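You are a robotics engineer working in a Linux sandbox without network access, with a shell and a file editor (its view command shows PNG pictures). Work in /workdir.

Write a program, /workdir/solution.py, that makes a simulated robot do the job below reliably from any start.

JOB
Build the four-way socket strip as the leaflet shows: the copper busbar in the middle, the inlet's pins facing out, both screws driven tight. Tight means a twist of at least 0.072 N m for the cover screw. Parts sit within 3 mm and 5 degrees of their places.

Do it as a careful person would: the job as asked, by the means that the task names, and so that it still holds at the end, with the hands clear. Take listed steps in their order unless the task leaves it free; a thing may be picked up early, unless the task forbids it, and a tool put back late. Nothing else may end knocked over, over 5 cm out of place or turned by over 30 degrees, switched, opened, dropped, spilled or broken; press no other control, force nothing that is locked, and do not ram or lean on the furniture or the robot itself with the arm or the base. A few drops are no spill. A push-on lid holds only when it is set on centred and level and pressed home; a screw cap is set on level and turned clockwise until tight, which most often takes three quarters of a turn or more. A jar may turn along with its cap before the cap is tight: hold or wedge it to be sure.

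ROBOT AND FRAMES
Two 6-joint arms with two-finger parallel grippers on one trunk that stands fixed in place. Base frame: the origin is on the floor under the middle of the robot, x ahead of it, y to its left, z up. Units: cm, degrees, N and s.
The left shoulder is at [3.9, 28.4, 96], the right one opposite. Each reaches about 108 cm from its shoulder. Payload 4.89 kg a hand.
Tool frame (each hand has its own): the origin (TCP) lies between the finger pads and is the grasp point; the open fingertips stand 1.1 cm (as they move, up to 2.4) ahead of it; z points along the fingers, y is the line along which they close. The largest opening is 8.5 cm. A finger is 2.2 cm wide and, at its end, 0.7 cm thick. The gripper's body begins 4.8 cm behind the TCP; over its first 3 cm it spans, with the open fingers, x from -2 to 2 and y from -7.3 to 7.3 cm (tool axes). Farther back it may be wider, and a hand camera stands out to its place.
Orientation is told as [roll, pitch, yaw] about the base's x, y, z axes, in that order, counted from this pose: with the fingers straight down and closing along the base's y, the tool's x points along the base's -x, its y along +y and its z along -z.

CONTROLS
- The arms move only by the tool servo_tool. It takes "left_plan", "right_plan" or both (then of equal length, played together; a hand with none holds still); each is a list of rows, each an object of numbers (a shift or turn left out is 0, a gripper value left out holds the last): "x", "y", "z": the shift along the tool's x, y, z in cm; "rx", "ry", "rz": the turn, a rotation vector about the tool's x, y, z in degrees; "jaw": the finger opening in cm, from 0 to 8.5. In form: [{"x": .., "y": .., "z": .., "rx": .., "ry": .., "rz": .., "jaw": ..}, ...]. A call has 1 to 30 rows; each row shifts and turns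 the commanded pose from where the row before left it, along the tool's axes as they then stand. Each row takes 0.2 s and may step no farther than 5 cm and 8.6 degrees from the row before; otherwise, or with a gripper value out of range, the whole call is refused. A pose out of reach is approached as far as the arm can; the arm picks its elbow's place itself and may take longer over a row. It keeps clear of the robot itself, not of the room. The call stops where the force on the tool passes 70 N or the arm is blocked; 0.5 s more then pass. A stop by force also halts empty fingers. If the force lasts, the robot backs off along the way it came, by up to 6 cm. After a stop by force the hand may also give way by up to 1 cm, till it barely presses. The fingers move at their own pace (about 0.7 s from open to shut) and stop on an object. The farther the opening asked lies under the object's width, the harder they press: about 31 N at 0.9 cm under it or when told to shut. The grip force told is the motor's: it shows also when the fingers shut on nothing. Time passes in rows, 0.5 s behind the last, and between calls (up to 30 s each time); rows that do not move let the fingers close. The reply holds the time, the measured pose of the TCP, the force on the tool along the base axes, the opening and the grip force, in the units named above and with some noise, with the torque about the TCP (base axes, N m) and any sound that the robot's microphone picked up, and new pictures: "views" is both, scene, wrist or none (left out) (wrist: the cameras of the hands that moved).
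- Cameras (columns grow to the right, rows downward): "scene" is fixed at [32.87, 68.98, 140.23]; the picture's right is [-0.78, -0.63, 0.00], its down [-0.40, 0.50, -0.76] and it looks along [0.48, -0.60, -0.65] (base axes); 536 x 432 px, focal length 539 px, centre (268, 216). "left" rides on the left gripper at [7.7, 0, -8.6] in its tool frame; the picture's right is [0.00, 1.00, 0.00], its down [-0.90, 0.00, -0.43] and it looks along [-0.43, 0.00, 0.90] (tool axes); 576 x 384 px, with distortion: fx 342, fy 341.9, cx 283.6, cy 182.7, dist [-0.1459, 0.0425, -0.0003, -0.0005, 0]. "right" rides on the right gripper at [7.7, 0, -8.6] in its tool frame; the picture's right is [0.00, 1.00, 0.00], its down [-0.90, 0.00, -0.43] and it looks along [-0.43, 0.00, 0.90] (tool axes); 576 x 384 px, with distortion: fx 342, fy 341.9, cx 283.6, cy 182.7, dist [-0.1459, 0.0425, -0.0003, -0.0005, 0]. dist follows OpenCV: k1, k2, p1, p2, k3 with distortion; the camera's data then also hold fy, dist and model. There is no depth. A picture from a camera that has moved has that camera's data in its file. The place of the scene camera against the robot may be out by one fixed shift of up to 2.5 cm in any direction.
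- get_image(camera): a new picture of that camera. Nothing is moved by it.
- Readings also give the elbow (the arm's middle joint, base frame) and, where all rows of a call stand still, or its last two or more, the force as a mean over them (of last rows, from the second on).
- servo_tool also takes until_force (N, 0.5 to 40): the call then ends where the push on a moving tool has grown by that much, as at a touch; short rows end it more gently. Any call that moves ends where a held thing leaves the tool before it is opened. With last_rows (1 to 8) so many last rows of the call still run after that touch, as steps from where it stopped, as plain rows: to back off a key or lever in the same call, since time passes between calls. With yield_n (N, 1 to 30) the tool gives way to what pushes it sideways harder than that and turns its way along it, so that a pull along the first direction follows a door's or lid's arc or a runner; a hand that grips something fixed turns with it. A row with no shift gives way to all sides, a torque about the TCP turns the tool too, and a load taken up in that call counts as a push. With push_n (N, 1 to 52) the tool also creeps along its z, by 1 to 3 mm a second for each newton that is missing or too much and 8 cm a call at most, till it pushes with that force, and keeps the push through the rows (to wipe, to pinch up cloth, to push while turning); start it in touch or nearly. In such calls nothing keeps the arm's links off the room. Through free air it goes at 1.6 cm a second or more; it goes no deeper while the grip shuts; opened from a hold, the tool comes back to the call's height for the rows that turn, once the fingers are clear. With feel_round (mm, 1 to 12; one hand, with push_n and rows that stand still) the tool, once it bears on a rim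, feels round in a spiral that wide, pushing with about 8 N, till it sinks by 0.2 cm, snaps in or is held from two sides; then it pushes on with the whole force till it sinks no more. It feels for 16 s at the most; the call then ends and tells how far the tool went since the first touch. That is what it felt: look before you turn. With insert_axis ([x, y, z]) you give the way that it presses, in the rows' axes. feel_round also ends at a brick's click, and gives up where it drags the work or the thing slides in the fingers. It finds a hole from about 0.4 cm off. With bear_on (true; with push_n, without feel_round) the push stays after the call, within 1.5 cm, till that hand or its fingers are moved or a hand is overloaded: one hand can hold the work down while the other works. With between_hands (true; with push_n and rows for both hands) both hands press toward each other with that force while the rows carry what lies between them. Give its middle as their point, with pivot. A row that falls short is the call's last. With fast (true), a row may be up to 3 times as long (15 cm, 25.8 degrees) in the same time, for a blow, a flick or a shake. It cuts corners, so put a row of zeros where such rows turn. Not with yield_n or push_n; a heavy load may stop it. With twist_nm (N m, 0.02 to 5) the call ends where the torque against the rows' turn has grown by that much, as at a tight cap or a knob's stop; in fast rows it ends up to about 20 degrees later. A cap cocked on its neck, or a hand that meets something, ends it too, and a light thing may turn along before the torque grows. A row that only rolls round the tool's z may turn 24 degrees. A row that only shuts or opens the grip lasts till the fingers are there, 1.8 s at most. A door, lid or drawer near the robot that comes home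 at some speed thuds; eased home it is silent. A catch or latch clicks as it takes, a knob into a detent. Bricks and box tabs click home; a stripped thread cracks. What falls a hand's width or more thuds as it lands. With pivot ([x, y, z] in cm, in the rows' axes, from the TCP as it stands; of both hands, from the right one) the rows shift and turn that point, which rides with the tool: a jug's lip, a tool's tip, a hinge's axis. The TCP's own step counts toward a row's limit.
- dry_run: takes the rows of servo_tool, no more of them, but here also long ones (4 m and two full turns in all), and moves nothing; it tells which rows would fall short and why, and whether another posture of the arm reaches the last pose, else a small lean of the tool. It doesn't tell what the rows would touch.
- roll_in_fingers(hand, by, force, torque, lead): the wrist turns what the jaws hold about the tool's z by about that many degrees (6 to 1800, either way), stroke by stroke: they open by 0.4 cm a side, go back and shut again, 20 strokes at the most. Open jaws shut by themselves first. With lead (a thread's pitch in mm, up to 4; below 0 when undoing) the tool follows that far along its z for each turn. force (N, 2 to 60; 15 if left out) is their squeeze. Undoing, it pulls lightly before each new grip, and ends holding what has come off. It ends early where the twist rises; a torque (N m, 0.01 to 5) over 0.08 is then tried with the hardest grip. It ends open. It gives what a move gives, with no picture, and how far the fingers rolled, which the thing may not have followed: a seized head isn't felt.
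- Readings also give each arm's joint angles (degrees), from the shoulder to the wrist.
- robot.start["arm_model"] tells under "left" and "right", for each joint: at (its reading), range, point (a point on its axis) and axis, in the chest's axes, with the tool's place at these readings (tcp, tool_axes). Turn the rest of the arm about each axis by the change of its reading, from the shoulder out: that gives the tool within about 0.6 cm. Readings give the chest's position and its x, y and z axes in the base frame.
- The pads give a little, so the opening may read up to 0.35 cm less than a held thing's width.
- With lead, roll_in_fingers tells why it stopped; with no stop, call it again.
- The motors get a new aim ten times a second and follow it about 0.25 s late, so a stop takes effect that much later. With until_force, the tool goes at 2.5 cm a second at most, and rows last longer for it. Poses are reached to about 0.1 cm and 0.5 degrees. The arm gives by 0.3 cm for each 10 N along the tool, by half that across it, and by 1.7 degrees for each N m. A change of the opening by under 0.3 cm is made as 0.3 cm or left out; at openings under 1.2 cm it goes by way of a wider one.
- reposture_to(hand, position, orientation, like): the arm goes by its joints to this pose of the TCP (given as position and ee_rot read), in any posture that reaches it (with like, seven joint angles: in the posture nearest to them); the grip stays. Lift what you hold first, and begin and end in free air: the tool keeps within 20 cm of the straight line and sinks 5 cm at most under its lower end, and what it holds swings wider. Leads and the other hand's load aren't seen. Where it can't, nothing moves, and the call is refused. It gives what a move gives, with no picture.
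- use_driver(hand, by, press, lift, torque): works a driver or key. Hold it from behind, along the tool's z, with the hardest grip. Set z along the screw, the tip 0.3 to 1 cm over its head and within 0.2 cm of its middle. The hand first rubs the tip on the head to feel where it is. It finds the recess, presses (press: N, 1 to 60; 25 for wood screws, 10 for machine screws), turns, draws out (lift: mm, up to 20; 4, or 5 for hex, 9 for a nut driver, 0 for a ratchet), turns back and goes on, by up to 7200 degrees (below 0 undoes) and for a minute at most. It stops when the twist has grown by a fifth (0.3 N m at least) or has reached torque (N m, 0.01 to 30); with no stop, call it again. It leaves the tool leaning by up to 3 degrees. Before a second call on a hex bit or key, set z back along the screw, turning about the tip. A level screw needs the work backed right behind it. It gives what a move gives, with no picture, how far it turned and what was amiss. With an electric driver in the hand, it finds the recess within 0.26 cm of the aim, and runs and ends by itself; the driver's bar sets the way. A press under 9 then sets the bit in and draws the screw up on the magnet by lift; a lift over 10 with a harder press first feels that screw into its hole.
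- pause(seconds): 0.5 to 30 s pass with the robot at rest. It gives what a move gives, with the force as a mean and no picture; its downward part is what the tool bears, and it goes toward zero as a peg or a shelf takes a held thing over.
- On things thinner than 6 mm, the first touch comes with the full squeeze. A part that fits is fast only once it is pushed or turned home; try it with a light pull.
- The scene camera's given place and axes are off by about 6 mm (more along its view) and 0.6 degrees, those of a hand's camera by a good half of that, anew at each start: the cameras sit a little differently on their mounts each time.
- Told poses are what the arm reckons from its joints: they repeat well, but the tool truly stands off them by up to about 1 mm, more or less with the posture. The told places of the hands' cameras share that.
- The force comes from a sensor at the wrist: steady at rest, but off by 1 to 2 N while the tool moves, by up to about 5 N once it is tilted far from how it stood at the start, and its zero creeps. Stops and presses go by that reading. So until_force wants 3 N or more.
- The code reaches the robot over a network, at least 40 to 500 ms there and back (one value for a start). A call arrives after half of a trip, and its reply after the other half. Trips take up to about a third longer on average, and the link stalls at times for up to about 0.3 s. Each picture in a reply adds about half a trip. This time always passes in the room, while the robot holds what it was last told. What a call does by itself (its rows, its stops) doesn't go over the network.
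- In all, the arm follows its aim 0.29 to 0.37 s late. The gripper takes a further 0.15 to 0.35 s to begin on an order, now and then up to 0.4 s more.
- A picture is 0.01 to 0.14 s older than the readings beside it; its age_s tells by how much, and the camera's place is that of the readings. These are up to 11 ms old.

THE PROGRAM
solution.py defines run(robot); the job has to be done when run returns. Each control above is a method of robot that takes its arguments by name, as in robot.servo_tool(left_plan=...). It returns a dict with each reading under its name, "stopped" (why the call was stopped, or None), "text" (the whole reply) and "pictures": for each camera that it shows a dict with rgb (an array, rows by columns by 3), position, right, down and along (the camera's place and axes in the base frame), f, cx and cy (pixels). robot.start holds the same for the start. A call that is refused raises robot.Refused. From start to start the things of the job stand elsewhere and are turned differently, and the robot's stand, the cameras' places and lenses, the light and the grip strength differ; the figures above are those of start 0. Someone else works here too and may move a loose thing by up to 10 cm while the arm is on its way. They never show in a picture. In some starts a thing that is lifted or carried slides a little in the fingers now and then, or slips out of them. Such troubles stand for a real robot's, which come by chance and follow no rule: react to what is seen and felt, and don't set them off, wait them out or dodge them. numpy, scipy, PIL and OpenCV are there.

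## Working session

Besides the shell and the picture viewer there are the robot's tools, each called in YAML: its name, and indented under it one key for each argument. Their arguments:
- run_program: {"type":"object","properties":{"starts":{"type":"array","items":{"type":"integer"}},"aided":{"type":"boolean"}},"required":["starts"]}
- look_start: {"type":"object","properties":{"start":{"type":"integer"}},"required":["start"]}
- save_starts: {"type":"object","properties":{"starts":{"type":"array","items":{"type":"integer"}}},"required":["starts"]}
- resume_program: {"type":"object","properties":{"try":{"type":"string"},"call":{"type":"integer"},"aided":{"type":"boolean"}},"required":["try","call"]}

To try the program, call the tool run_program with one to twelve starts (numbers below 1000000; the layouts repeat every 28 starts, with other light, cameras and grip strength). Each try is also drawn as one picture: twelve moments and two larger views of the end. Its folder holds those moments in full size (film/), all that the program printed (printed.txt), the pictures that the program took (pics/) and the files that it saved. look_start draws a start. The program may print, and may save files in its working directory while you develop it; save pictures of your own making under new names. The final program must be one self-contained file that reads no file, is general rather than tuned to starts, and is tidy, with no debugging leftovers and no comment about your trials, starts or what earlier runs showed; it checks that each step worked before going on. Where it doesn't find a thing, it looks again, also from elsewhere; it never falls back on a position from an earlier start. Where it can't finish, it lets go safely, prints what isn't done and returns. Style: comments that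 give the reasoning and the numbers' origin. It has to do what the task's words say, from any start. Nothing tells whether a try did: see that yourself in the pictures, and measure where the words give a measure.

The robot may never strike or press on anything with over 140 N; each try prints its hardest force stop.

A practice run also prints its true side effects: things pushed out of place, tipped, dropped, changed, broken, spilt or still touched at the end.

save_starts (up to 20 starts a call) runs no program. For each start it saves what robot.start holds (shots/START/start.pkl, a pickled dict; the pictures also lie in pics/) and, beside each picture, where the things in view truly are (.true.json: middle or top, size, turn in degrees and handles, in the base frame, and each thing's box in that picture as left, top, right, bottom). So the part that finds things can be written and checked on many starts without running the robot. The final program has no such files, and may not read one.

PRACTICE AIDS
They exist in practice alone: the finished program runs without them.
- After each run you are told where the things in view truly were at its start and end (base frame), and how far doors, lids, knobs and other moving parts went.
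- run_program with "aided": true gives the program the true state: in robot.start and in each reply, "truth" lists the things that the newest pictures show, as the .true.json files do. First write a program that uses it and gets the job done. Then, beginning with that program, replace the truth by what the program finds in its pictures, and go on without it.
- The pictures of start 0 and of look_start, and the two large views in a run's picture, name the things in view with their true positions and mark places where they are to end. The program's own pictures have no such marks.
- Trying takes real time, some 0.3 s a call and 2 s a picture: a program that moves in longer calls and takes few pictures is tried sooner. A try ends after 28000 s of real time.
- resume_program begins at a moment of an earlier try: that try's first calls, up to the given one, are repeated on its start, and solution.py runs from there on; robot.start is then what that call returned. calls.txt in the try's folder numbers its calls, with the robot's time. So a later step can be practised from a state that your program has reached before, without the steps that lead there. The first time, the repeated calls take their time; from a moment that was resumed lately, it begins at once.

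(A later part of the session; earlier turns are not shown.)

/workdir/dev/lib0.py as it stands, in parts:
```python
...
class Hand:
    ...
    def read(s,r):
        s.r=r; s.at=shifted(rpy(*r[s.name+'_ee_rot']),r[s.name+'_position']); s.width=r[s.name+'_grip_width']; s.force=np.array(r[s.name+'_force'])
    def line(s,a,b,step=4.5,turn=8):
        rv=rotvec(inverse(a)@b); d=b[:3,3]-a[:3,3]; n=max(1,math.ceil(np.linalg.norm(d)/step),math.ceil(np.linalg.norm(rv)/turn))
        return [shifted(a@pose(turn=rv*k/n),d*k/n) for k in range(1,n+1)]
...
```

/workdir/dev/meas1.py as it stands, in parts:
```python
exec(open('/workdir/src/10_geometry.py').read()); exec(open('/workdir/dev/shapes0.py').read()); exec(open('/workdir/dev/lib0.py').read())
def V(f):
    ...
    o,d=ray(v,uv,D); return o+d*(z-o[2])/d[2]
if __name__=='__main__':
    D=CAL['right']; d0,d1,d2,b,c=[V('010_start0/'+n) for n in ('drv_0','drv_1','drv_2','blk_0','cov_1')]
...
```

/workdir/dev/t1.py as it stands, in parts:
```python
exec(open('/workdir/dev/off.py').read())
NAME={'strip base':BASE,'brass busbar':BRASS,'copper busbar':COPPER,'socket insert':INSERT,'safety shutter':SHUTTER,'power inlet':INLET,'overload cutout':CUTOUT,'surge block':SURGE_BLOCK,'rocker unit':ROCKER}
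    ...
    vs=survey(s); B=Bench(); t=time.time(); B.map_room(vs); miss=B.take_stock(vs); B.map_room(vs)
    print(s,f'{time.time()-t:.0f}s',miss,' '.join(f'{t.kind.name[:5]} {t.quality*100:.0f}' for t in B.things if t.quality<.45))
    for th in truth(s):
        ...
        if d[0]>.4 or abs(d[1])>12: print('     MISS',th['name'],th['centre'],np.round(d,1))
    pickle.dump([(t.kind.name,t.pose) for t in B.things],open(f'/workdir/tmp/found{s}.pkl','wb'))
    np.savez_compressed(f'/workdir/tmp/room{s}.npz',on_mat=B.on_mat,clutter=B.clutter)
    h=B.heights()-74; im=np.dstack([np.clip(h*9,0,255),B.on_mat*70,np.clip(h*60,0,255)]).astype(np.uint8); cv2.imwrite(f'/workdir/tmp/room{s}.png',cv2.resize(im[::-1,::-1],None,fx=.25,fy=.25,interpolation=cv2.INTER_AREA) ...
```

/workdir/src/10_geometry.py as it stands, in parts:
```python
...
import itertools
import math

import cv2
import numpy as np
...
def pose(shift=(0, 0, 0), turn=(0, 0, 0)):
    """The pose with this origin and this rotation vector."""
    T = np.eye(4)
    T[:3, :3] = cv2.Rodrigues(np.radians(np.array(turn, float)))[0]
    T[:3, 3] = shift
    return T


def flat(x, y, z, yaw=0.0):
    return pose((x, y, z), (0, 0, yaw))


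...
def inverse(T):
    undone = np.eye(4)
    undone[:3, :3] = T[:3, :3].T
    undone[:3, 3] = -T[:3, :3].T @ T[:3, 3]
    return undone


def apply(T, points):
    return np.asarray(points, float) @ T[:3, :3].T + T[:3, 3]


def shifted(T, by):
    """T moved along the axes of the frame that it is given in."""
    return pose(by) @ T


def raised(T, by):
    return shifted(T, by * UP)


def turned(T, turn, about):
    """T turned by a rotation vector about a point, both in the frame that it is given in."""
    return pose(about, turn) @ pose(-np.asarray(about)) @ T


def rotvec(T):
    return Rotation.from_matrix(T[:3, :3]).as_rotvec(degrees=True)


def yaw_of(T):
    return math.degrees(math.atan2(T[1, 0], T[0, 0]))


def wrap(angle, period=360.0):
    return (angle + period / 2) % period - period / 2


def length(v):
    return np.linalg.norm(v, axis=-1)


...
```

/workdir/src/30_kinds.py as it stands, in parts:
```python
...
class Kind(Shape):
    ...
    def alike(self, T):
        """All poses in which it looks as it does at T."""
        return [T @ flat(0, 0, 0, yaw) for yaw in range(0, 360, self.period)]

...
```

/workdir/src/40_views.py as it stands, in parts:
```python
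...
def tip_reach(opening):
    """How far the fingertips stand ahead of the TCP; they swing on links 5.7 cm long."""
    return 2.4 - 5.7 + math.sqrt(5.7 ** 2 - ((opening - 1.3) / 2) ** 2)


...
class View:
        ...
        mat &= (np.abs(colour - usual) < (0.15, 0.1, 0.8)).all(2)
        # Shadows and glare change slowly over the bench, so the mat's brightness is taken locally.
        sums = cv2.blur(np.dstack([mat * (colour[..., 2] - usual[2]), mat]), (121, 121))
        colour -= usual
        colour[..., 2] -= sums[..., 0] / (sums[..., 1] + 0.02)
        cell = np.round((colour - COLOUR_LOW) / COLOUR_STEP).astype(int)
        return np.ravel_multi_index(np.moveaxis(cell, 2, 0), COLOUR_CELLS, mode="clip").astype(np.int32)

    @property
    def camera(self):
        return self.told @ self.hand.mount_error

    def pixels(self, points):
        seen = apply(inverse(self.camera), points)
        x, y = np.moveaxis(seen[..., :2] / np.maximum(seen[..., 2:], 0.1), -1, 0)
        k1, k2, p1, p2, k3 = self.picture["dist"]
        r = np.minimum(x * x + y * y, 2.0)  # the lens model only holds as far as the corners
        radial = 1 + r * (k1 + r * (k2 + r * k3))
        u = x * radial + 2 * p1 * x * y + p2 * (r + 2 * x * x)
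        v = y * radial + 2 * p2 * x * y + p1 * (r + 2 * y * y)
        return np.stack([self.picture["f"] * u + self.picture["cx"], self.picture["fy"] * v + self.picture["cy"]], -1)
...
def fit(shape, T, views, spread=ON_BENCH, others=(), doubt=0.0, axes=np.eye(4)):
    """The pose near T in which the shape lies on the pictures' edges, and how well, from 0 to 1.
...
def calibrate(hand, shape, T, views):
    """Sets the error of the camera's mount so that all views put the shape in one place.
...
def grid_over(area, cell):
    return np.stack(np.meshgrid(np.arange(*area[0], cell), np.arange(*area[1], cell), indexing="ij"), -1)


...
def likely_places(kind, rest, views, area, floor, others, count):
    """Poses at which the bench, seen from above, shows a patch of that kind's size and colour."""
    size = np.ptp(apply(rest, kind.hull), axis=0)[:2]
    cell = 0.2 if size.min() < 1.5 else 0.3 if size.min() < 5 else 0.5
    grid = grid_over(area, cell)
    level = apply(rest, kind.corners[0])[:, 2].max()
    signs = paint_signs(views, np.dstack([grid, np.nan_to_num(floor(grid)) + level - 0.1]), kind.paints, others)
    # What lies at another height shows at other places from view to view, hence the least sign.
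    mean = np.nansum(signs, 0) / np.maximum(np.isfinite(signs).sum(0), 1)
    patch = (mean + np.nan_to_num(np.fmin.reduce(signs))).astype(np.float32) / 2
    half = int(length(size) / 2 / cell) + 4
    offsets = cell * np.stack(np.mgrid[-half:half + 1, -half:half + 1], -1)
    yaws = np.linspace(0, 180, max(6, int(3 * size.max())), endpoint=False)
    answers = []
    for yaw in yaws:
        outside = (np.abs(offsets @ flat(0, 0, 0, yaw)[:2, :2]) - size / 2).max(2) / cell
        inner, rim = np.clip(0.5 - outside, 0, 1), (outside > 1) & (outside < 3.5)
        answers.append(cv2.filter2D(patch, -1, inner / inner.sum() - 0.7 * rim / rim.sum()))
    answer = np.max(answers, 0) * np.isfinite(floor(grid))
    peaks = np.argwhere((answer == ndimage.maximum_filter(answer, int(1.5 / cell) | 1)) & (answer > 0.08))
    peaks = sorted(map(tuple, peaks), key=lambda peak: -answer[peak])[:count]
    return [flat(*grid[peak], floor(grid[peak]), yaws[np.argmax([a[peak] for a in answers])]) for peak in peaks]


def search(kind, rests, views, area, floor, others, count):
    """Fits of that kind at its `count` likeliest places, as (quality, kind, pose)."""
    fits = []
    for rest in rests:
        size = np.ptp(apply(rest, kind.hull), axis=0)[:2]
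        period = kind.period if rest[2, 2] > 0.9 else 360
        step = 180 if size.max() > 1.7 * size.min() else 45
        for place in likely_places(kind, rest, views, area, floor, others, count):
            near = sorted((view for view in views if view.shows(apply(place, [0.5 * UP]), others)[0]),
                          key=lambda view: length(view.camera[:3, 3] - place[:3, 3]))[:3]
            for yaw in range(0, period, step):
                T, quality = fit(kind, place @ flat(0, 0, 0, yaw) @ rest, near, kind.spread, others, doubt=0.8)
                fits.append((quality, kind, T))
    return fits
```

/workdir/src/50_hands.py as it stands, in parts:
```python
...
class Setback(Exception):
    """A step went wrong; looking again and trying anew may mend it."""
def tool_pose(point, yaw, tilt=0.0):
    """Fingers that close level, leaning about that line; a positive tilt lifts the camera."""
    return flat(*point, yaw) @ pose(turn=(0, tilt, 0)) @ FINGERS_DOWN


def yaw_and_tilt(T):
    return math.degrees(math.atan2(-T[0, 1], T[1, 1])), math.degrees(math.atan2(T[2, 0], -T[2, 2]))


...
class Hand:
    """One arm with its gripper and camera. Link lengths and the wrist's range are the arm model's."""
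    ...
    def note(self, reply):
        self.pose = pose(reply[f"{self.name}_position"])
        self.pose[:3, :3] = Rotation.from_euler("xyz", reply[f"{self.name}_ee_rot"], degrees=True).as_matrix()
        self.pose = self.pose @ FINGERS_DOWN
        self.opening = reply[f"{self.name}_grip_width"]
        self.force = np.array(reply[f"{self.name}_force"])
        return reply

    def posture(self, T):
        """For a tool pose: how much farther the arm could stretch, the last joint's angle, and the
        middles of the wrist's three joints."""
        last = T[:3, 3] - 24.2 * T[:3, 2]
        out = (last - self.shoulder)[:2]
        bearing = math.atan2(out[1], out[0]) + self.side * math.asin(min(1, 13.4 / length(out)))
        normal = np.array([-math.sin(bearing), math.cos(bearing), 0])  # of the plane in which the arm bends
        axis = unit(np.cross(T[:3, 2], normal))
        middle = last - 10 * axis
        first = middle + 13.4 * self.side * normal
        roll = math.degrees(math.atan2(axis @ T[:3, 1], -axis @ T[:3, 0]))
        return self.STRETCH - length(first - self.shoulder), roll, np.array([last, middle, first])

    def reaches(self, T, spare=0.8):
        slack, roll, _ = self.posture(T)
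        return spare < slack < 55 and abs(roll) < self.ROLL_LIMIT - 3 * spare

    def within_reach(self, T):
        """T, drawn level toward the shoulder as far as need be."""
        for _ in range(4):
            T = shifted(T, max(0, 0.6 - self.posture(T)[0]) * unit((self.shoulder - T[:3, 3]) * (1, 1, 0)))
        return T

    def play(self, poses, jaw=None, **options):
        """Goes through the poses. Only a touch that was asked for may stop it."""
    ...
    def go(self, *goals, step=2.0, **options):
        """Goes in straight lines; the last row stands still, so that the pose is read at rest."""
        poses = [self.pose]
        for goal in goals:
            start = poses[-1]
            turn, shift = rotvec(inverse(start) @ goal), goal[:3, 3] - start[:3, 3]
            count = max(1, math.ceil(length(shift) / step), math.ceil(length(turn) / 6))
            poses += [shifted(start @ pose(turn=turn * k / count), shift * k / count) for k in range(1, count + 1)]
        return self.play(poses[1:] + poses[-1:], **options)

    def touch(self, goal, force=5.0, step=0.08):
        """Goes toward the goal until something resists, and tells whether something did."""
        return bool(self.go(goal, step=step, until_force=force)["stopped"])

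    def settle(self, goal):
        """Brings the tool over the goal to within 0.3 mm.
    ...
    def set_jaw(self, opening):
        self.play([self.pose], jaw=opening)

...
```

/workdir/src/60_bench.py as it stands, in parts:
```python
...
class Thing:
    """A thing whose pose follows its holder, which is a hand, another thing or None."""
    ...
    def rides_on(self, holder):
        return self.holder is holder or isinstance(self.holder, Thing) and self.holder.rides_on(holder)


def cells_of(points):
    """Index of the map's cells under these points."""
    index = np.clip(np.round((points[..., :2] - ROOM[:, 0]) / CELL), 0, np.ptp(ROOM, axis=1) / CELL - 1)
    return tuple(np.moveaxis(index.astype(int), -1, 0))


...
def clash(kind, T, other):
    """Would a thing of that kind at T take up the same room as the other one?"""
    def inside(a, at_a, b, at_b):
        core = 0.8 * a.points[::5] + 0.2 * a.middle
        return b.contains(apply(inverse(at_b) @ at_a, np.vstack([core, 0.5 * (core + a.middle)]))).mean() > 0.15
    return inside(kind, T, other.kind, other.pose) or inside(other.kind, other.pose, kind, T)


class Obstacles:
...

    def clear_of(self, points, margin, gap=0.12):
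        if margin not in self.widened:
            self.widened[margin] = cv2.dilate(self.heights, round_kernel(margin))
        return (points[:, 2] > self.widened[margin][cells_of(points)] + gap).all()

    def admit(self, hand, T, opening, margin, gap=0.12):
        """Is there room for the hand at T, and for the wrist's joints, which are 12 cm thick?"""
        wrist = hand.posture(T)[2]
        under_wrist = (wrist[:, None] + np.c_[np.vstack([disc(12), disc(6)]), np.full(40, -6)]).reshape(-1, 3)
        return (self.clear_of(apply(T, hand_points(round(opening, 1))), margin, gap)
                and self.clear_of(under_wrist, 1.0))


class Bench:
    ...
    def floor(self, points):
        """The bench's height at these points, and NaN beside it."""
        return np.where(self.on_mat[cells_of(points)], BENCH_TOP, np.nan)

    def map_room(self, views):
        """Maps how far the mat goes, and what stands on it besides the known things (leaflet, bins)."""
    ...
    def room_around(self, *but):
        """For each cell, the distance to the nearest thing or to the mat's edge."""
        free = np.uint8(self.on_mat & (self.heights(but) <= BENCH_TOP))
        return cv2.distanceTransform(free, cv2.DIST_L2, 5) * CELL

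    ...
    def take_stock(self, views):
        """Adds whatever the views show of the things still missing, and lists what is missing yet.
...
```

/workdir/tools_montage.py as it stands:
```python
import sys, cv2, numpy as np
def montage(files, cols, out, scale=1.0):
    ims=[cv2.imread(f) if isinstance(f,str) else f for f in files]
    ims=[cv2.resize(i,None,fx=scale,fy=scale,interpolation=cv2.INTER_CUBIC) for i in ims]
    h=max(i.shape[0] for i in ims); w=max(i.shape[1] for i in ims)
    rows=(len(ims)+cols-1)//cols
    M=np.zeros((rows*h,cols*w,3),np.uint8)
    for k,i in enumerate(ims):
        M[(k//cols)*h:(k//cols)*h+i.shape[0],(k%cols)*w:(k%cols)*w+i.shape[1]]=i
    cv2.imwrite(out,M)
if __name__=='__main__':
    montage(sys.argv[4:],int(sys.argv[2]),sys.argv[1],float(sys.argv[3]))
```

View /workdir/tmp/m.png

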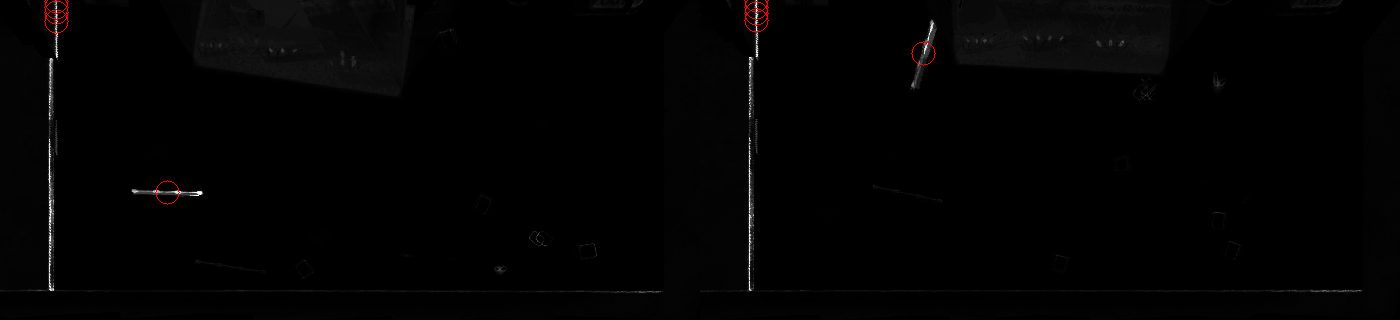

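```bash
cd /workdir && python3 - <<'EOF'
p='src/40_views.py'; s=open(p).read()
i=s.index("    peaks = np.argwhere((answer =="); j=s.index("def search(")
s=s[:i]+'''    places = []
    while len(places) < count and answer.max() > 0.08:
        peak = np.unravel_index(np.argmax(answer), answer.shape)
        places.append(flat(*grid[peak], floor(grid[peak]), yaws[np.argmax([a[peak] for a in answers])]))
        answer[(np.abs((grid - grid[peak]) @ places[-1][:2, :2]) < 0.6 * size + 0.6).all(2)] = 0
    return places


'''+s[j:]
s=s.replace('''    """Poses at which the bench, seen from above, shows a patch of that kind's size and colour."""
''','''    """Poses at which the bench, seen from above, shows a patch of that kind's size and colour.

    `floor` gives the height under points, and NaN where nothing can lie.
    """
''')
open(p,'w').write(s)
EOF
cat > src/70_grasps.py <<'EOF'


# ---------------------------------------------------------------------------------------------
# Choosing a grasp
# ---------------------------------------------------------------------------------------------

UPRIGHT = (0, -10, 10, -20, 20)  # tilts at which the camera still judges a seat well
ANY_TILT = (0, -15, 15, -25, 25, -35, 35, -42, 42, -47, 47, 55)
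PAD = np.array([(x, 0, -back) for x in np.arange(-1.05, 1.1, 0.1) for back in np.arange(0.05, 3.7, 0.1)])


class Grasp(NamedTuple):
    hand: Hand
    tool: np.ndarray  # in the thing's frame as it lies
    held: np.ndarray  # the thing in the tool's frame, once the jaws have squared it
    width: float
    opening: float  # on the way in
    goal: np.ndarray


def pad_places(half_length, foot, top, tilt):
    """Ways to lay a pad on a face that reaches from `foot` to `top`.

    Each is (merit, place of the pad's tip along the face and in height). The merit grows with the
    area touched, up to the 4 square cm beyond which the grip is no firmer.
    """
    pad = apply(tool_pose((0, 0, 0), 0, tilt), PAD)[:, ::2]
    corner = -1.1 * abs(math.sin(math.radians(tilt)))
    deepest = top - foot
    for depth in [depth for depth in (0.45, 0.55, 0.7, 0.85, 1.0, 1.3, 1.7, 2.2, 2.8, 3.4) if depth < deepest] + [deepest]:
        height = top - depth - corner
        on = pad[pad[:, 1] + height < top, 0]
        for share in (0, -0.35, 0.35, -0.7, 0.7) if len(on) else ():
            along = share * half_length - on.mean()
            area = 0.01 * np.sum(np.abs(on + along) < half_length)
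            if area > 0.3:
                yield 0.5 * math.log(min(area, 4)) - 0.6 * abs(share), along, height


def holds(thing, tilts, skews):
    """Ways to grip a thing as it lies, best first: (merit, tool pose, width, skew)."""
    T, found = thing.pose, []
    underside = apply(T, thing.kind.hull)[:, 2].min()
    for rank, (frame, size) in enumerate(thing.kind.handles):
        frame = T @ frame
        if abs(frame[2, 1]) > 0.3:
            continue
        centre, yaw = frame[:3, 3], yaw_and_tilt(frame)[0]
        half_length, half_height = (np.abs(axis @ frame[:3, :3]) @ size / 2 for axis in (flat(0, 0, 0, yaw)[:3, 0], UP))
        foot, top = max(centre[2] - half_height, underside + 0.25), centre[2] + half_height
        off_balance = length((centre - thing.middle)[:2]) + 0.1 * (rank > 0)
        for tilt in tilts:
            for merit, along, height in pad_places(half_length, foot, top, tilt):
                tip = tool_pose((along, 0, height), 0, tilt) @ pose((0, 0, -tip_reach(size[1])))
                found += [(merit - 0.12 * off_balance - (tilt / 50) ** 2 - abs(skew) / 30,
                           flat(*centre[:2], 0, yaw + flip + skew) @ tip, size[1], skew)
                          for flip in (0, 180) for skew in skews]
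    return sorted(found, key=lambda hold: -hold[0])


def plan_grasp(bench, hands, thing, goals, tilts=ANY_TILT, skews=(0,), tightest=0.3, tilt_cost=0.0):
    """The best grasp with which a hand can take the thing and leave it at one of the goals.

    With a skew the jaws come at the thing askew and square it as they shut, which lets a leaning
    hand reach farther. `tightest` is the least room that the fingers need at the goal.
    """
    with_it, without_it = bench.obstacles(), bench.obstacles(thing)
    best, best_merit = None, -np.inf

    def room(obstacles, hand, T, opening, least):
        """A bonus of up to 0.3 for the room around the hand; minus infinity if it has none."""
        return next((0.4 * margin for margin in (0.75, 0.3, 0.1)
                     if margin >= least and obstacles.admit(hand, T, opening, margin)), -np.inf)

    for merit, tool, width, skew in holds(thing, tilts, skews):
        if merit + 0.7 < best_merit:
            break
        able = [hand for hand in hands if hand.reaches(tool)]
        if not able or not without_it.admit(able[0], tool, width, 0.1):
            continue
        held = inverse(tool) @ turned(thing.pose, skew * UP, tool[:3, 3])
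        for hand in able:
            openings = [width + slack for slack in ((2.5, 4, 6) if skew else (2, 1.4, 0.9)) if width + slack < 8.6]
            bonus, opening = max((room(with_it, hand, tool, opening, 0.3), opening) for opening in openings)
            for goal in goals if bonus > 0 else ():
                there = goal @ inverse(held)
                if abs(there[2, 1]) < 0.3 and abs(yaw_and_tilt(there)[1]) < 62 and hand.reaches(there):
                    total = (merit + bonus + room(without_it, hand, there, width + RELEASE, tightest)
                             - tilt_cost * abs(yaw_and_tilt(there)[1]) + 0.1 * hand.is_out
                             - 0.0005 * abs(hand.posture(tool)[1] - hand.posture(there)[1]))
                    if total > best_merit:
                        best, best_merit = Grasp(hand, inverse(thing.pose) @ tool, held, width, opening, goal), total
    return best
EOF
python3 - <<'EOF'
p='/workdir/src/10_geometry.py'; s=open(p).read()
s=s.replace("import math\n","import math\nfrom typing import NamedTuple\n")
open(p,'w').write(s)
p='/workdir/src/70_grasps.py'; s=open(p).read()
s=s.replace("PAD = np","RELEASE = 0.55  # by which the jaws open to let go; a change under 0.3 is not made truly\nPAD = np")
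open(p,'w').write(s)
p='/workdir/src/50_hands.py'; s=open(p).read()
s=s.replace('''    def posture(self, T):''','''    @property
    def is_out(self):
        return length(self.pose[:3, 3] - self.park[:3, 3]) > 5

    def posture(self, T):''')
open(p,'w').write(s)
EOF
cat > src/80_worker.py <<'EOF'


# ---------------------------------------------------------------------------------------------
# Looking, taking and setting down
# ---------------------------------------------------------------------------------------------


class Worker:
    """What the two hands can do on the bench. One works at a time, while the other is parked."""

    def __init__(self, robot):
        self.robot, self.bench = robot, Bench()
        self.hands = [Hand(robot, "left"), Hand(robot, "right")]

    def load_of(self, hand):
        return [thing for thing in self.bench.things if thing.rides_on(hand)]

    def travel(self, hand, goal, jaw=None):
        """Takes the hand from a pose above the things to another, as low as there is room."""
        for other in self.hands:
            if other is not hand and other.is_out:
                self.travel(other, other.park)
        load = self.load_of(hand)
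        obstacles, start = self.bench.obstacles(*load), hand.pose
        carried = np.vstack([np.empty((0, 3))] + [apply(inverse(start) @ t.pose, t.kind.points[::3]) for t in load])
        (yaw, tilt), (end_yaw, end_tilt) = yaw_and_tilt(start), yaw_and_tilt(goal)
        short = wrap(end_yaw - yaw)
        for height, turn in itertools.product(BENCH_TOP + np.arange(8, 44, 4), (short, short - math.copysign(360, short))):
            stations = np.array([[*start[:3, 3], yaw, tilt], [*start[:2, 3], max(start[2, 3], height), yaw, tilt],
                                 [*goal[:2, 3], max(goal[2, 3], height), yaw + turn, end_tilt],
                                 [*goal[:3, 3], yaw + turn, end_tilt]])
            legs = []
            for a, b in zip(stations, stations[1:]):
                count = math.ceil(max(length((b - a)[:3]) / 3.2, length((b - a)[3:]) / 6.5))
                legs.append([hand.within_reach(tool_pose(s[:3], *s[3:])) for s in np.linspace(a, b, count + 1)[1:]])
            rolls = [hand.posture(T)[1] for T in [start] + sum(legs, [])]
            if (np.abs(np.diff(rolls, append=rolls[-1])) < 90).all() and max(map(abs, rolls)) < hand.ROLL_LIMIT + 3 and all(
                    obstacles.admit(hand, T, opening, 1.5, 1.0) and obstacles.clear_of(apply(T, carried), 1.5, 1.0)
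                    for T in legs[1] for opening in {hand.opening, jaw or hand.opening}):
                hand.go(*sum(legs, [])[:-1], goal, step=4.5, jaw=jaw)
                return
        raise Setback("there is no free way for the hand")

    def viewpoints(self, hand, point, distance):
        """Poses from which the hand's camera looks at a point."""
        obstacles = self.bench.obstacles()
        for yaw, tilt in itertools.product(range(-180, 180, 30), (0, -20, 20, 40)):
            T = tool_pose((0, 0, 0), yaw, tilt)
            T = shifted(T, point - apply(T @ hand.told_mount, distance * UP))
            if hand.reaches(T, 2) and obstacles.admit(hand, T, 8.5, 1.5, 2.5):
                yield T

    def look_round(self, point, count, distance, hands=None):
        """Views of a point from sides as different as can be reached."""
        for distance in distance + np.arange(0, 30, 5):
            poses, hand = max((([*self.viewpoints(hand, point, distance)], hand) for hand in hands or self.hands),
                              key=lambda found: len(found[0]) + 5 * found[1].is_out)
            if len(poses) >= 2 * count:
                break
        chosen = []
        for _ in range(min(count, len(poses))):
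            chosen.append(max(poses, key=lambda T: min([length(rotvec(inverse(T) @ other)) for other in chosen] + [100])
                              - 0.1 * length(rotvec(inverse(T) @ hand.pose))))
        chosen.sort(key=lambda T: hand.posture(T)[1] * (1 if hand.posture(hand.pose)[1] < 0 else -1))
        views = []
        for T in chosen:
            self.travel(hand, T, jaw=8.5)
            views.append(hand.look())
        return views

    def overview(self):
        """Views of the whole bench from 30 cm above it, four from each hand."""
        views = []
        for hand in self.hands:
            outer, inner = (36, 10) if hand.side > 0 else (-44, -16)
            for x, y, tilt in ((61, outer, 0), (61, inner, 0), (81, inner, -6), (81, outer, -6)):
                self.travel(hand, tool_pose((x, y, BENCH_TOP + 30), 0, tilt), jaw=8.5)
                views.append(hand.look())
        return views

    def refit(self, thing, views, spread=None, doubt=0.0):
        """Where the views put a thing, and how well it fits there."""
        return fit(thing.kind, thing.pose, views, spread or thing.kind.spread, self.bench.others(thing), doubt)

    def confirm(self, thing, views):
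        """Corrects a thing's pose by these views, and tells whether it still is about where it was."""
        kind, before, others = thing.kind, thing.pose, self.bench.others(thing)
        starts = [before] + [turned(before, 180 * before[:3, 2], thing.middle)] * (kind.period == 360)
        T, quality = max((fit(kind, start, views, kind.spread, others, doubt) for start in starts for doubt in (0, 0.7)),
                         key=lambda found: found[1])
        self.note("confirm", kind.name, quality, inverse(before) @ T)  # DEV
        if quality < 0.35:
            self.find_again(thing, views)
            return False
        thing.put(T, thing.holder)
        return length((T - before)[:3, 3]) < 0.8 and length(rotvec(inverse(before) @ T)) < 12

    def find_again(self, thing, views=()):
        """Seeks a thing that is not where it was: nearby at first, then all over the bench."""
        kind, middle = thing.kind, thing.middle
        middle[2] = BENCH_TOP
        riders = [other for other in self.bench.things if other.rides_on(thing)]
        stock = [other for other in self.bench.things if other is not thing and other not in riders]
        others = [(other.kind, other.pose) for other in stock]
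        near = middle[:2, None] + np.array([-1, 1]) * (14 + kind.radius)
        views = list(views)
        for look, area in ((lambda: self.look_round(middle, 2, 30), near), (self.overview, WORK_AREA)):
            views += look()
            fits = search(kind, kind.rests, views, area, self.bench.floor, others, 3)
            fits = [(quality, T) for quality, _, T in fits if not any(clash(kind, T, other) for other in stock)]
            quality, T = max(fits, key=lambda found: found[0], default=(0, None))
            self.note("find again", kind.name, quality, T)  # DEV
            if quality > 0.4:
                thing.put(T)
                return
        raise Setback(f"the {kind.name} is nowhere to be seen")

    def take(self, thing, grasp):
        """Picks a thing up, unless a last look shows it elsewhere. Tells whether it did."""
        hand = grasp.hand
        self.travel(hand, hand.within_reach(raised(thing.pose @ grasp.tool, 7)), jaw=grasp.opening)
        if not self.confirm(thing, [hand.look()]):
            return False
        target = thing.pose @ grasp.tool
        hand.go(raised(target, 4.5))
        if hand.touch(raised(target, 1.5), 8, 0.5) or hand.touch(target, 8, 0.3):
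            self.note("touch on the way in", hand.pose[2, 3] - target[2, 3])  # DEV
            if hand.pose[2, 3] > target[2, 3] + 0.2:
                hand.go(hand.within_reach(raised(target, 7)))
                raise Setback(f"the fingers met something on the way to the {thing.kind.name}")
        hand.set_jaw(0)
        # The jaws centre and square the thing; its other offsets stay as they were on the bench.
        miss = inverse(hand.pose) @ target
        thing.put(hand.pose @ pose(miss[:3, 3] * (1, 0, 1)) @ grasp.held, hand)
        self.note("gripped", thing.kind.name, hand.opening, grasp.width, miss)  # DEV
        hand.go(raised(hand.pose, 1.5), hand.within_reach(raised(hand.pose, 4.5)), step=0.8)
        if not grasp.width - 0.2 < hand.opening + 0.1 * (grasp.width > 1) < grasp.width + 0.8:
            raise Setback(f"the {thing.kind.name} is not in the jaws as it should be")
        return True

    def measure_held(self, thing, view):
        """Finds how a thing sits in the jaws. They fix it across the pads, but it may have slid."""
        hand, others = thing.holder, self.bench.others(thing)
        start = view.tool @ thing.local
        T, quality = fit(thing.kind, start, [view], (0.15, 0.03, 0.03, 0.3, 0.7, 0.3), others, axes=view.tool)
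        slid, better = fit(thing.kind, start, [view], (0.5, 0.03, 0.5, 0.3, 10, 0.3), others, 0.6, view.tool)
        self.note("held", thing.kind.name, quality, inverse(view.tool) @ T @ inverse(start) @ view.tool, better)  # DEV
        if better > quality + 0.1:
            T, quality = slid, better
        if quality < 0.2:
            raise Setback(f"the {thing.kind.name} is not seen in the jaws")
        thing.local = inverse(view.tool) @ T

    def let_go(self, thing, T, holder=None):
        hand = thing.holder
        hand.set_jaw(hand.opening + RELEASE)
        thing.put(T, holder)
        hand.go(raised(hand.pose, 2), hand.within_reach(raised(hand.pose, 6)), step=1.0)

    def set_down(self, thing, goal):
        hand = thing.holder
        self.travel(hand, hand.within_reach(raised(goal @ inverse(thing.local), 4.5)))
        self.measure_held(thing, hand.look())
        target = goal @ inverse(thing.local)
        hand.go(raised(target, 1.2))
        hand.touch(raised(target, -0.4), 4, 0.1)
        self.note("set down", hand.pose[2, 3] - target[2, 3])  # DEV
        self.let_go(thing, goal)

    def free_spot(self, thing):
        """An open place on the bench, near the thing, over which both hands can work upright."""
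        grid = grid_over(WORK_AREA, 1.0)
        room = self.bench.room_around(thing)[cells_of(grid)] - length(np.ptp(thing.kind.hull, axis=0)[:2]) / 2
        farthest = np.max([length(grid - hand.shoulder[:2]) for hand in self.hands], axis=0)
        merit = np.minimum(room, 3.5) - 0.5 * np.maximum(farthest - 86, 0) - 0.02 * length(grid - thing.middle[:2])
        return grid[np.unravel_index(np.argmax(np.where(room > 0.5, merit, -np.inf)), merit.shape)]

    def bring_near(self, thing):
        """Moves a thing that is too far, hemmed in or tipped over to an open place, upright if it can."""
        spot = self.free_spot(thing)
        for rests, skews in itertools.product((thing.kind.rests[:1], thing.kind.rests[1:]), ((0,), SKEWS)):
            goals = [flat(*spot, BENCH_TOP, yaw) @ rest for rest in rests for yaw in range(0, 360, 45)]
            grasp = plan_grasp(self.bench, self.hands, thing, goals, ANY_TILT, skews)
            if grasp:
                self.note("relay", thing.kind.name, grasp)  # DEV
                if self.take(thing, grasp):
                    self.set_down(thing, grasp.goal)
                return
        raise Setback(f"no hand can take the {thing.kind.name} where it lies")
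EOF
sed -i 's/^PAD = np/SKEWS = (-15, 15, -30, 30, -45, 45, -60, 60)\nPAD = np/' src/70_grasps.py
cat > src/90_job.py <<'EOF'


# ---------------------------------------------------------------------------------------------
# The job
# ---------------------------------------------------------------------------------------------

# Seats in the base, in the leaflet's order. Within a step, the parts that need the fingers
# beside them go in before their neighbours.
BUSBAR_SEATS = [(BRASS, 4.8, -1.4), (BRASS, 4.8, 1.4), (COPPER, 4.8, 0)]
INSERT_SEATS = [(INSERT, x, 0) for x in SOCKETS]
SMALL_SEATS = [(SURGE_BLOCK, -12.2, 1.3), (CUTOUT, -12.2, -1.3), (LENS, -6.2, -1.7), (INLET, -15, 0), (ROCKER, -9.2, 0)]


class Assembly(Worker):
    def survey(self):
        """Finds everything, and the error of each hand's camera from views of the base."""
        views = self.overview()
        self.bench.map_room(views)
        self.bench.take_stock(views)
        self.bench.map_room(views)
        base = self.bench.all(BASE)[0]
        for hand in self.hands[::-1]:
            point = min((apply(base.pose, (x, 0, 1)) for x in (-8, 0, 8)), key=lambda p: length(p - hand.shoulder))
            close = self.look_round(point, 6, 21, [hand])
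            T, agreement = calibrate(hand, BASE, base.pose, close)
            self.note("calibrated", hand.name, agreement, hand.mount_error, T)  # DEV
            base.put(T)
            views += close
        self.bench.things = []
        missing = self.bench.take_stock(views)
        self.bench.map_room(views)
        self.note("missing", missing)  # DEV
        self.base = self.bench.all(BASE)[0]

    def fit_part(self, kind, holder, seat):
        """Fits the nearest loose part of that kind to a seat in the holder."""
        part = min((thing for thing in self.bench.all(kind) if thing.holder is None),
                   key=lambda thing: length(thing.middle - apply(holder.pose, seat[:3, 3])))
        for _ in range(8):
            grasp = plan_grasp(self.bench, self.hands, part, kind.alike(holder.pose @ seat), UPRIGHT, tightest=0.1,
                               tilt_cost=0.02)
            self.note("plan", kind.name, grasp)  # DEV
            if not grasp:
                self.bring_near(part)
            elif self.take(part, grasp):
                self.push_in(part, holder, inverse(holder.pose) @ grasp.goal)
                return part
        raise Setback(f"the {kind.name} could not be fitted")

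    def aim_at(self, part, holder, seat):
        """Measures the base and the held part in one picture, so that the arm's errors cancel."""
        view = part.holder.look()
        self.confirm(self.base, [view])
        self.measure_held(part, view)
        return holder.pose @ seat @ inverse(part.local)

    def push_in(self, part, holder, seat):
        hand = part.holder
        self.travel(hand, hand.within_reach(raised(holder.pose @ seat @ inverse(part.local), 4.5)))
        hand.go(raised(self.aim_at(part, holder, seat), 2.2))
        hand.go(raised(holder.pose @ seat @ inverse(part.local), 1.2), step=0.6)
        target = self.aim_at(part, holder, seat)
        hand.settle(raised(target, 1.2))
        self.note("settled", inverse(raised(target, 1.2)) @ hand.pose)  # DEV
        hand.touch(raised(hand.pose, -1.6))
        self.note("touch gap", inverse(target) @ hand.pose, hand.force)  # DEV
        if hand.pose[2, 3] - target[2, 3] > 0.2:
            hand.play([hand.pose] * 3, push_n=10, feel_round=3, insert_axis=list(map(float, -hand.pose[2, :3])))
            self.note("felt", inverse(target) @ hand.pose, hand.force)  # DEV
        hand.touch(raised(hand.pose, -1.2), 25, 0.1)
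        self.note("pushed", inverse(target) @ hand.pose, hand.force)  # DEV
        self.let_go(part, holder.pose @ seat, holder)
        T, quality = self.refit(part, [hand.look()], ANY_HEIGHT)
        self.note("seated", quality, inverse(part.pose) @ T)  # DEV

    def work(self):
        self.survey()
        for kind, x, y in BUSBAR_SEATS:
            self.fit_part(kind, self.base, pose((x, y, POCKET_FLOOR)))
        inserts = [self.fit_part(kind, self.base, pose((x, y, POCKET_FLOOR))) for kind, x, y in INSERT_SEATS]
        for insert in inserts:
            self.fit_part(SHUTTER, insert, pose((0, 0, RECESS_FLOOR)))
        for kind, x, y in SMALL_SEATS:
            self.fit_part(kind, self.base, pose((x, y, POCKET_FLOOR)))


def run(robot):
    Assembly(robot).work()
EOF
cat > dev/devtail.py <<'EOF'


# DEV ONLY
import pickle, traceback, copy
_LOG = open('log.txt', 'w'); _S = {'t': 0, 'pic': 0, 'call': 0}
def _f(a):
    if isinstance(a, Grasp):
        T = a.goal @ inverse(a.held)
        return f'{a.hand.name} tool{np.round(a.tool[:3,3],2).tolist()} open {a.opening:.1f} goal{np.round(T[:3,3],1).tolist()} yt{np.round(yaw_and_tilt(T)).tolist()}'
    if isinstance(a, np.ndarray) and a.shape == (4, 4):
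        return '[' + ' '.join(f'{x:.2f}' for x in a[:3, 3]) + ' | ' + ' '.join(f'{x:.1f}' for x in rotvec(a)) + ']'
    if isinstance(a, np.ndarray): return str(np.round(a, 2).tolist())
    if isinstance(a, (float, np.floating)): return f'{a:.2f}'
    return str(a)
def _note(self, *a):
    _LOG.write(f"{_S['t']:.0f}s c{_S['call']} p{_S['pic']} " + ' '.join(map(_f, a)) + '\n'); _LOG.flush()
Worker.note = _note
_hn = Hand.note
def _hnote(self, r):
    _S['t'] = r['time_s']
    for l in r.get('text', '').split('\n'):
        if l and not l.startswith(('time_s', 'left_', 'right_', 'chest', 'stops so far')) and 'changed by as much as was asked' not in l and _S['call']: _note(None, '   >>', l[:220])
    return _hn(self, r)
Hand.note = _hnote
_look = Hand.look
def _hlook(self):
    v = _look(self); _S['pic'] += 1
    pic = dict(v.picture); pic['rgb'] = cv2.imencode('.png', pic['rgb'])[1]
    pickle.dump(dict(pic=pic, hand=self.name, opening=self.opening, mount=self.told_mount, err=self.mount_error,
                     things=[(t.kind.name, t.pose, isinstance(t.holder, Hand)) for t in _S['w'].bench.things]), open(f"v{_S['pic']:03d}.pkl", 'wb'))
    return v
Hand.look = _hlook
class _R:
    def __init__(s, r): s.r = r; s.start = r.start; s.Refused = r.Refused
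    def __getattr__(s, n):
        def f(**k):
            _S['call'] += 1
            return getattr(s.r, n)(**k)
        return f
_init = Worker.__init__
def _winit(self, robot): _S['w'] = self; _init(self, robot)
Worker.__init__ = _winit
_run = run
def run(robot):
    try: _run(_R(robot))
    except Exception:
        _note(None, traceback.format_exc()); print(traceback.format_exc()[-400:])
    print('end', _S['t'], _S['call'], _S['pic'])
EOF
cat > dev/plan1.py <<'EOF'
exec(open('/workdir/dev/off.py').read())
KN={k.name:k for k in list(globals().values()) if isinstance(k,Kind)}
class Rb: start=_st
def world(s):
    w=Assembly(Rb); w.note=lambda *a:None
    w.bench.things=[Thing(KN[n],T) for n,T in pickle.load(open(f'/workdir/tmp/found{s}.pkl','rb'))]
    r=np.load(f'/workdir/tmp/room{s}.npz'); w.bench.on_mat,w.bench.clutter=r['on_mat'],r['clutter']; w.base=w.bench.all(BASE)[0]
    w.line=[]
    def take(thing,g):
        T=thing.pose@g.tool; w.g=g; w.desc=f'{g.hand.name[0]}{yaw_and_tilt(T)[1]:.0f}'
        sk=wrap(yaw_of(T@g.held)-yaw_of(thing.pose))
        if abs(sk)>3: w.desc+=f's{sk:.0f}'
        w.last=g.hand; return True
    def set_down(thing,goal): thing.put(goal); w.line.append(f'({w.desc}>)')
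    def push_in(part,holder,seat):
        part.put(holder.pose@seat,holder); T=inverse(w.g.held); tip=apply(T,[0,0,tip_reach(w.g.width)])
        w.line.append(f'{part.kind.name[:2]}:{w.desc}'+(f'@{tip[2]:.1f}' if VERB else ''))
    w.take,w.set_down,w.push_in,w.survey=take,set_down,push_in,lambda:None
    return w
VERB=len(sys.argv)<4
if __name__=='__main__':
  for s in map(int,sys.argv[1:]):
    w=world(s); t=time.time()
    try: w.work()
    except Setback as e: w.line.append('!!'+str(e))
    print(s,f'{time.time()-t:.0f}s',' '.join(w.line))
EOF
export OMP_NUM_THREADS=1 OPENBLAS_NUM_THREADS=1; (python3 dev/t1.py $(seq 0 13) > tmp/a.txt 2>&1 &  python3 dev/t1.py $(seq 14 27) > tmp/b.txt 2>&1; wait); cat tmp/a.txt tmp/b.txt | grep -v '\[\] screw ..$'; python3 dev/plan1.py 0
```

```text
2 25s [] 
3 20s [] 
4 23s [] rocke 38 pilot 38
5 23s [] 
6 23s [] 
7 25s [] 
8 25s [] 
9 22s [] rocke 44
10 22s [] 
11 24s [] rocke 34
12 22s [] 
13 20s [] 
14 23s [] 
15 22s [] screw 41 rocke 32
16 24s [] 
17 22s [] coppe 35
18 21s [] rocke 43
19 24s [] 
20 20s [] 
22 24s [] inlet 33
     MISS power inlet [73.7, -44.0, 75.2] [ 0.4 19.3]
23 23s [] 
25 24s [] rocke 43
27 24s [] 
0 28s br:l-0@0.9 br:l-0@0.9 (l-0>) (l0>) (l0>) (l0>) (l0>) (l0>) (l0>) (l0>) !!the copper busbar could not be fitted
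```

```bash
cd /workdir && sed -i 's/gap=0.12/gap=0.08/g' src/60_bench.py && export OMP_NUM_THREADS=1 OPENBLAS_NUM_THREADS=1; python3 dev/plan1.py 0; (python3 dev/plan1.py $(seq 1 14) > tmp/a.txt 2>&1 &  python3 dev/plan1.py $(seq 15 27) > tmp/b.txt 2>&1; wait); cat tmp/a.txt tmp/b.txt | sed 's/-0/0/g'
```

```text
0 27s br:l-0@0.9 br:l-0@0.9 co:l10@1.3 in:l0@0.6 in:l-0@0.6 in:l-0@0.6 in:l0@0.6 sh:r0@0.4 sh:r0@0.4 (r-35s-30>) sh:l0@0.4 sh:r-0@0.4 su:l-0@0.9 cu:r-10@1.1 pi:l0@1.0 in:r-20@1.9 ro:l-0@0.9
1 19s br:l0 br:l0 co:l-20 in:l0 in:l0 (l0>) in:r0 in:l0 sh:r0 sh:r0 sh:r0 sh:r0 su:r0 cu:l0 pi:r0 in:r0 ro:r0
2 30s br:l0 br:r0 (l-35s15>) co:l-10 in:l0 in:l-10 in:l-10 in:l-20 sh:l0 sh:l0 sh:r0 sh:r0 su:r0 cu:r0 pi:r0 in:l0 ro:r0
3 16s br:r0 br:r0 co:l-20 in:r0 in:r0 in:r-20 in:r0 sh:r0 sh:r0 sh:r-10 sh:r0 su:r0 cu:r0 pi:r0 in:r0 ro:r0
4 12s br:l0 br:r0 co:r10 in:r0 in:l0 in:l-10 in:l-20 sh:l0 sh:r0 sh:r0 sh:r0 su:r0 cu:r0 pi:r0 in:r0 ro:r0
5 6s br:l0 br:l0 co:l-10 in:l0 in:l-20 in:l0 in:l0 sh:r0 sh:r0 sh:r0 sh:r0 su:r-10 cu:r0 pi:r-20 in:r0 ro:r0
6 16s br:l0 br:l0 co:l-10 in:l0 in:l0 in:l0 in:l-10 sh:l0 sh:r0 sh:r0 sh:r0 su:r-10 cu:r0 pi:r0 in:r10 ro:r0
7 12s br:l0 br:r0 co:l-10 in:l0 in:l0 in:l-10 in:l-10 sh:r0 sh:r0 sh:r0 sh:r0 su:r0 cu:r0 pi:r0 in:r0 ro:r-10
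8 8s br:l0 br:l0 co:l-10 in:l0 in:l0 in:l-20 in:l0 sh:l0 sh:r0 sh:r0 sh:r0 su:r0 cu:r0 pi:r0 in:r0 ro:r0
9 14s br:l0 br:l0 co:l-20 in:l0 in:r0 in:l0 in:l-10 sh:l0 sh:r0 sh:r0 sh:r-10 su:r0 cu:r0 pi:r0 in:r0 ro:r0
10 13s br:r0 br:r0 co:l-10 in:l0 in:l0 in:l0 (l-42>) in:l0 sh:r0 sh:r0 sh:r0 sh:r0 su:r0 cu:r0 pi:r0 in:r0 ro:r0
11 13s br:l0 br:l0 co:l-10 in:r0 in:l0 in:l0 in:l-10 sh:r0 sh:r0 (r-35>) sh:l0 sh:r0 su:r0 cu:r0 pi:r0 in:l0 ro:r0
12 12s br:l0 br:l0 co:l10 in:r0 in:r0 in:l0 in:l-10 sh:r0 sh:r0 sh:r0 sh:r0 su:r0 cu:r0 pi:l0 in:r0 ro:r0
13 12s br:l0 br:l0 co:l10 in:l0 in:l0 in:l-20 in:l0 sh:r0 sh:r0 sh:r0 sh:r0 (l-35>) su:r0 cu:r0 pi:r0 in:r0 ro:r0
14 22s br:l0 br:l0 co:l-10 in:r0 in:r0 in:r0 in:l-10 sh:l0 sh:l0 sh:r0 sh:r0 su:r0 cu:r0 pi:r0 in:l0 ro:r0
15 13s br:l0 br:r-10 co:l-20 in:l0 in:r0 in:r0 in:l-20 sh:l0 sh:r0 sh:r0 sh:r0 su:r0 cu:r0 pi:l0 in:r0 ro:r0
16 29s br:l0 br:l0 co:l-10 in:l0 in:l0 in:l-20 in:l-10 sh:l0 sh:l0 sh:r0 sh:r0 su:r0 cu:r0 pi:l0 in:r0 ro:l0
17 15s br:r0 br:r0 (l-47s30>) (l0>) (l0>) (l0>) (l0>) (l0>) (l0>) (l0>) !!the copper busbar could not be fitted
18 40s br:l0 br:l0 (l0>) (l0>) (l0>) (l0>) (l0>) (l0>) (l0>) (l0>) !!the copper busbar could not be fitted
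19 21s br:r0 br:l0 co:l-20 in:l0 in:l-10 in:l0 in:l-10 sh:r0 sh:r0 sh:l0 sh:r0 su:l0 cu:r0 pi:r0 in:r0 ro:r0
20 15s br:l0 br:l0 co:l-20 in:l0 in:l0 (l-35>) in:l0 in:l0 sh:l0 sh:r-10 sh:r-20 (r0>) sh:l0 su:r0 cu:r0 pi:r0 in:r0 ro:r0
21 17s br:l0 br:l0 co:l-20 in:r0 in:l0 in:l0 in:l0 sh:r0 sh:l0 sh:r-10 sh:r0 su:r0 cu:l0 pi:r0 in:r-10 ro:l0
22 17s br:l0 br:l0 co:l-20 in:l0 in:l0 in:l0 in:l0 sh:r0 sh:l0 sh:r0 sh:r0 su:r0 cu:r0 pi:r0 in:r0 ro:r0
23 10s br:l0 br:l0 co:r-20 in:r0 in:l0 in:l-10 in:l0 sh:r0 sh:r0 sh:r0 sh:r0 su:r-10 cu:r0 pi:r-10 in:r0 ro:r0
24 21s br:l0 br:l0 co:r-10 in:r0 in:l0 (l-35>) in:l0 in:l0 sh:r0 sh:r0 sh:r0 sh:r0 su:l0 cu:r0 pi:r0 in:r0 ro:r0
25 18s br:r0 br:l0 co:l10 in:r0 in:l0 in:l0 in:l-10 sh:r0 sh:l0 sh:l0 sh:r0 su:r0 cu:l0 pi:r0 in:r0 ro:r0
26 20s br:l0 br:l0 co:l-20 in:r0 in:l0 in:l0 in:l0 sh:r0 sh:r0 (r-25>) sh:r0 sh:r0 su:r0 cu:r0 pi:r0 in:r20 ro:r0
27 17s br:r0 br:l0 (l0>) (l0>) (l0>) (l0>) (l0>) (l0>) (l0>) (l0>) !!the copper busbar could not be fitted
```

```bash
cd /workdir && python3 - <<'EOF'
p='/workdir/src/70_grasps.py'; s=open(p).read()
s=s.replace("(0.45, 0.55, 0.7, 0.85,","(0.45, 0.52, 0.7, 0.85,")
s=s.replace('''        """A bonus of up to 0.3 for the room around the hand; minus infinity if it has none."""
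        return next((0.4 * margin for margin in (0.75, 0.3, 0.1)
                     if margin >= least and obstacles.admit(hand, T, opening, margin)), -np.inf)
''','''        """A bonus of up to 0.5 for the room around the hand; minus infinity if it has none."""
        return next((bonus for margin, gap, bonus in ((0.75, 0.12, 0.5), (0.3, 0.12, 0.35), (0.1, 0.12, 0.25), (0, 0, 0))
                     if margin >= least and obstacles.admit(hand, T, opening, margin, gap)), -np.inf)
''')
s=s.replace("if merit + 0.7 < best_merit:","if merit + 1.1 < best_merit:")
s=s.replace("without_it.admit(able[0], tool, width, 0.1)","without_it.admit(able[0], tool, width, 0.1, 0.12)")
open(p,'w').write(s)
p='/workdir/src/60_bench.py'; s=open(p).read()
s=s.replace(", gap=0.08)",", gap)")
s=s.replace("self.clear_of(under_wrist, 1.0))","self.clear_of(under_wrist, 0.75, 1))")
open(p,'w').write(s)
p='/workdir/src/90_job.py'; s=open(p).read()
s=s.replace("tightest=0.1","tightest=0")
open(p,'w').write(s)
p='/workdir/src/50_hands.py'; s=open(p).read()
s=s.replace("math.ceil(length(turn) / 6))","math.ceil(length(turn) / 8))")
open(p,'w').write(s)
EOF
export OMP_NUM_THREADS=1 OPENBLAS_NUM_THREADS=1; (python3 dev/plan1.py 0 17 > tmp/a.txt 2>&1 &  python3 dev/plan1.py 18 27 > tmp/b.txt 2>&1; wait); cat tmp/a.txt tmp/b.txt | sed 's/-0/0/g'; cat src/*.py dev/devtail.py > solution.py
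```

```text
0 18s br:l0@0.9 br:l0@0.9 co:l0@1.1 in:l0@1.0 in:l0@1.0 in:l0@1.0 in:l0@1.0 sh:r0@0.4 sh:r0@0.4 (r-25s30>) sh:r0@0.4 sh:r0@0.4 su:l0@0.9 cu:r-10@1.1 pi:l0@0.6 in:r-20@1.9 ro:l0@0.9
17 14s br:r0@0.9 br:r0@0.9 (l-47s30>) (l0>) (l0>) (l0>) (l0>) (l0>) (l0>) (l0>) !!the copper busbar could not be fitted
18 6s br:l0@0.9 br:l0@0.8 co:l0@1.1 in:r0@1.0 in:l0@1.0 in:l0@1.0 in:l-10@1.2 sh:l0@0.4 sh:r0@0.4 sh:r0@0.4 sh:r0@0.4 su:r0@0.9 cu:r0@0.9 pi:r-10@0.8 in:r0@0.7 ro:r0@0.9
27 12s br:r0@0.8 br:l0@0.8 co:l0@1.2 in:l0@1.0 in:l-10@1.2 in:l0@1.0 in:l0@1.0 sh:r0@0.4 sh:r-20@0.8 sh:r0@0.4 sh:r-20@0.8 su:r0@0.9 cu:r0@0.9 pi:r0@0.6 in:r0@0.7 ro:r0@0.9
```

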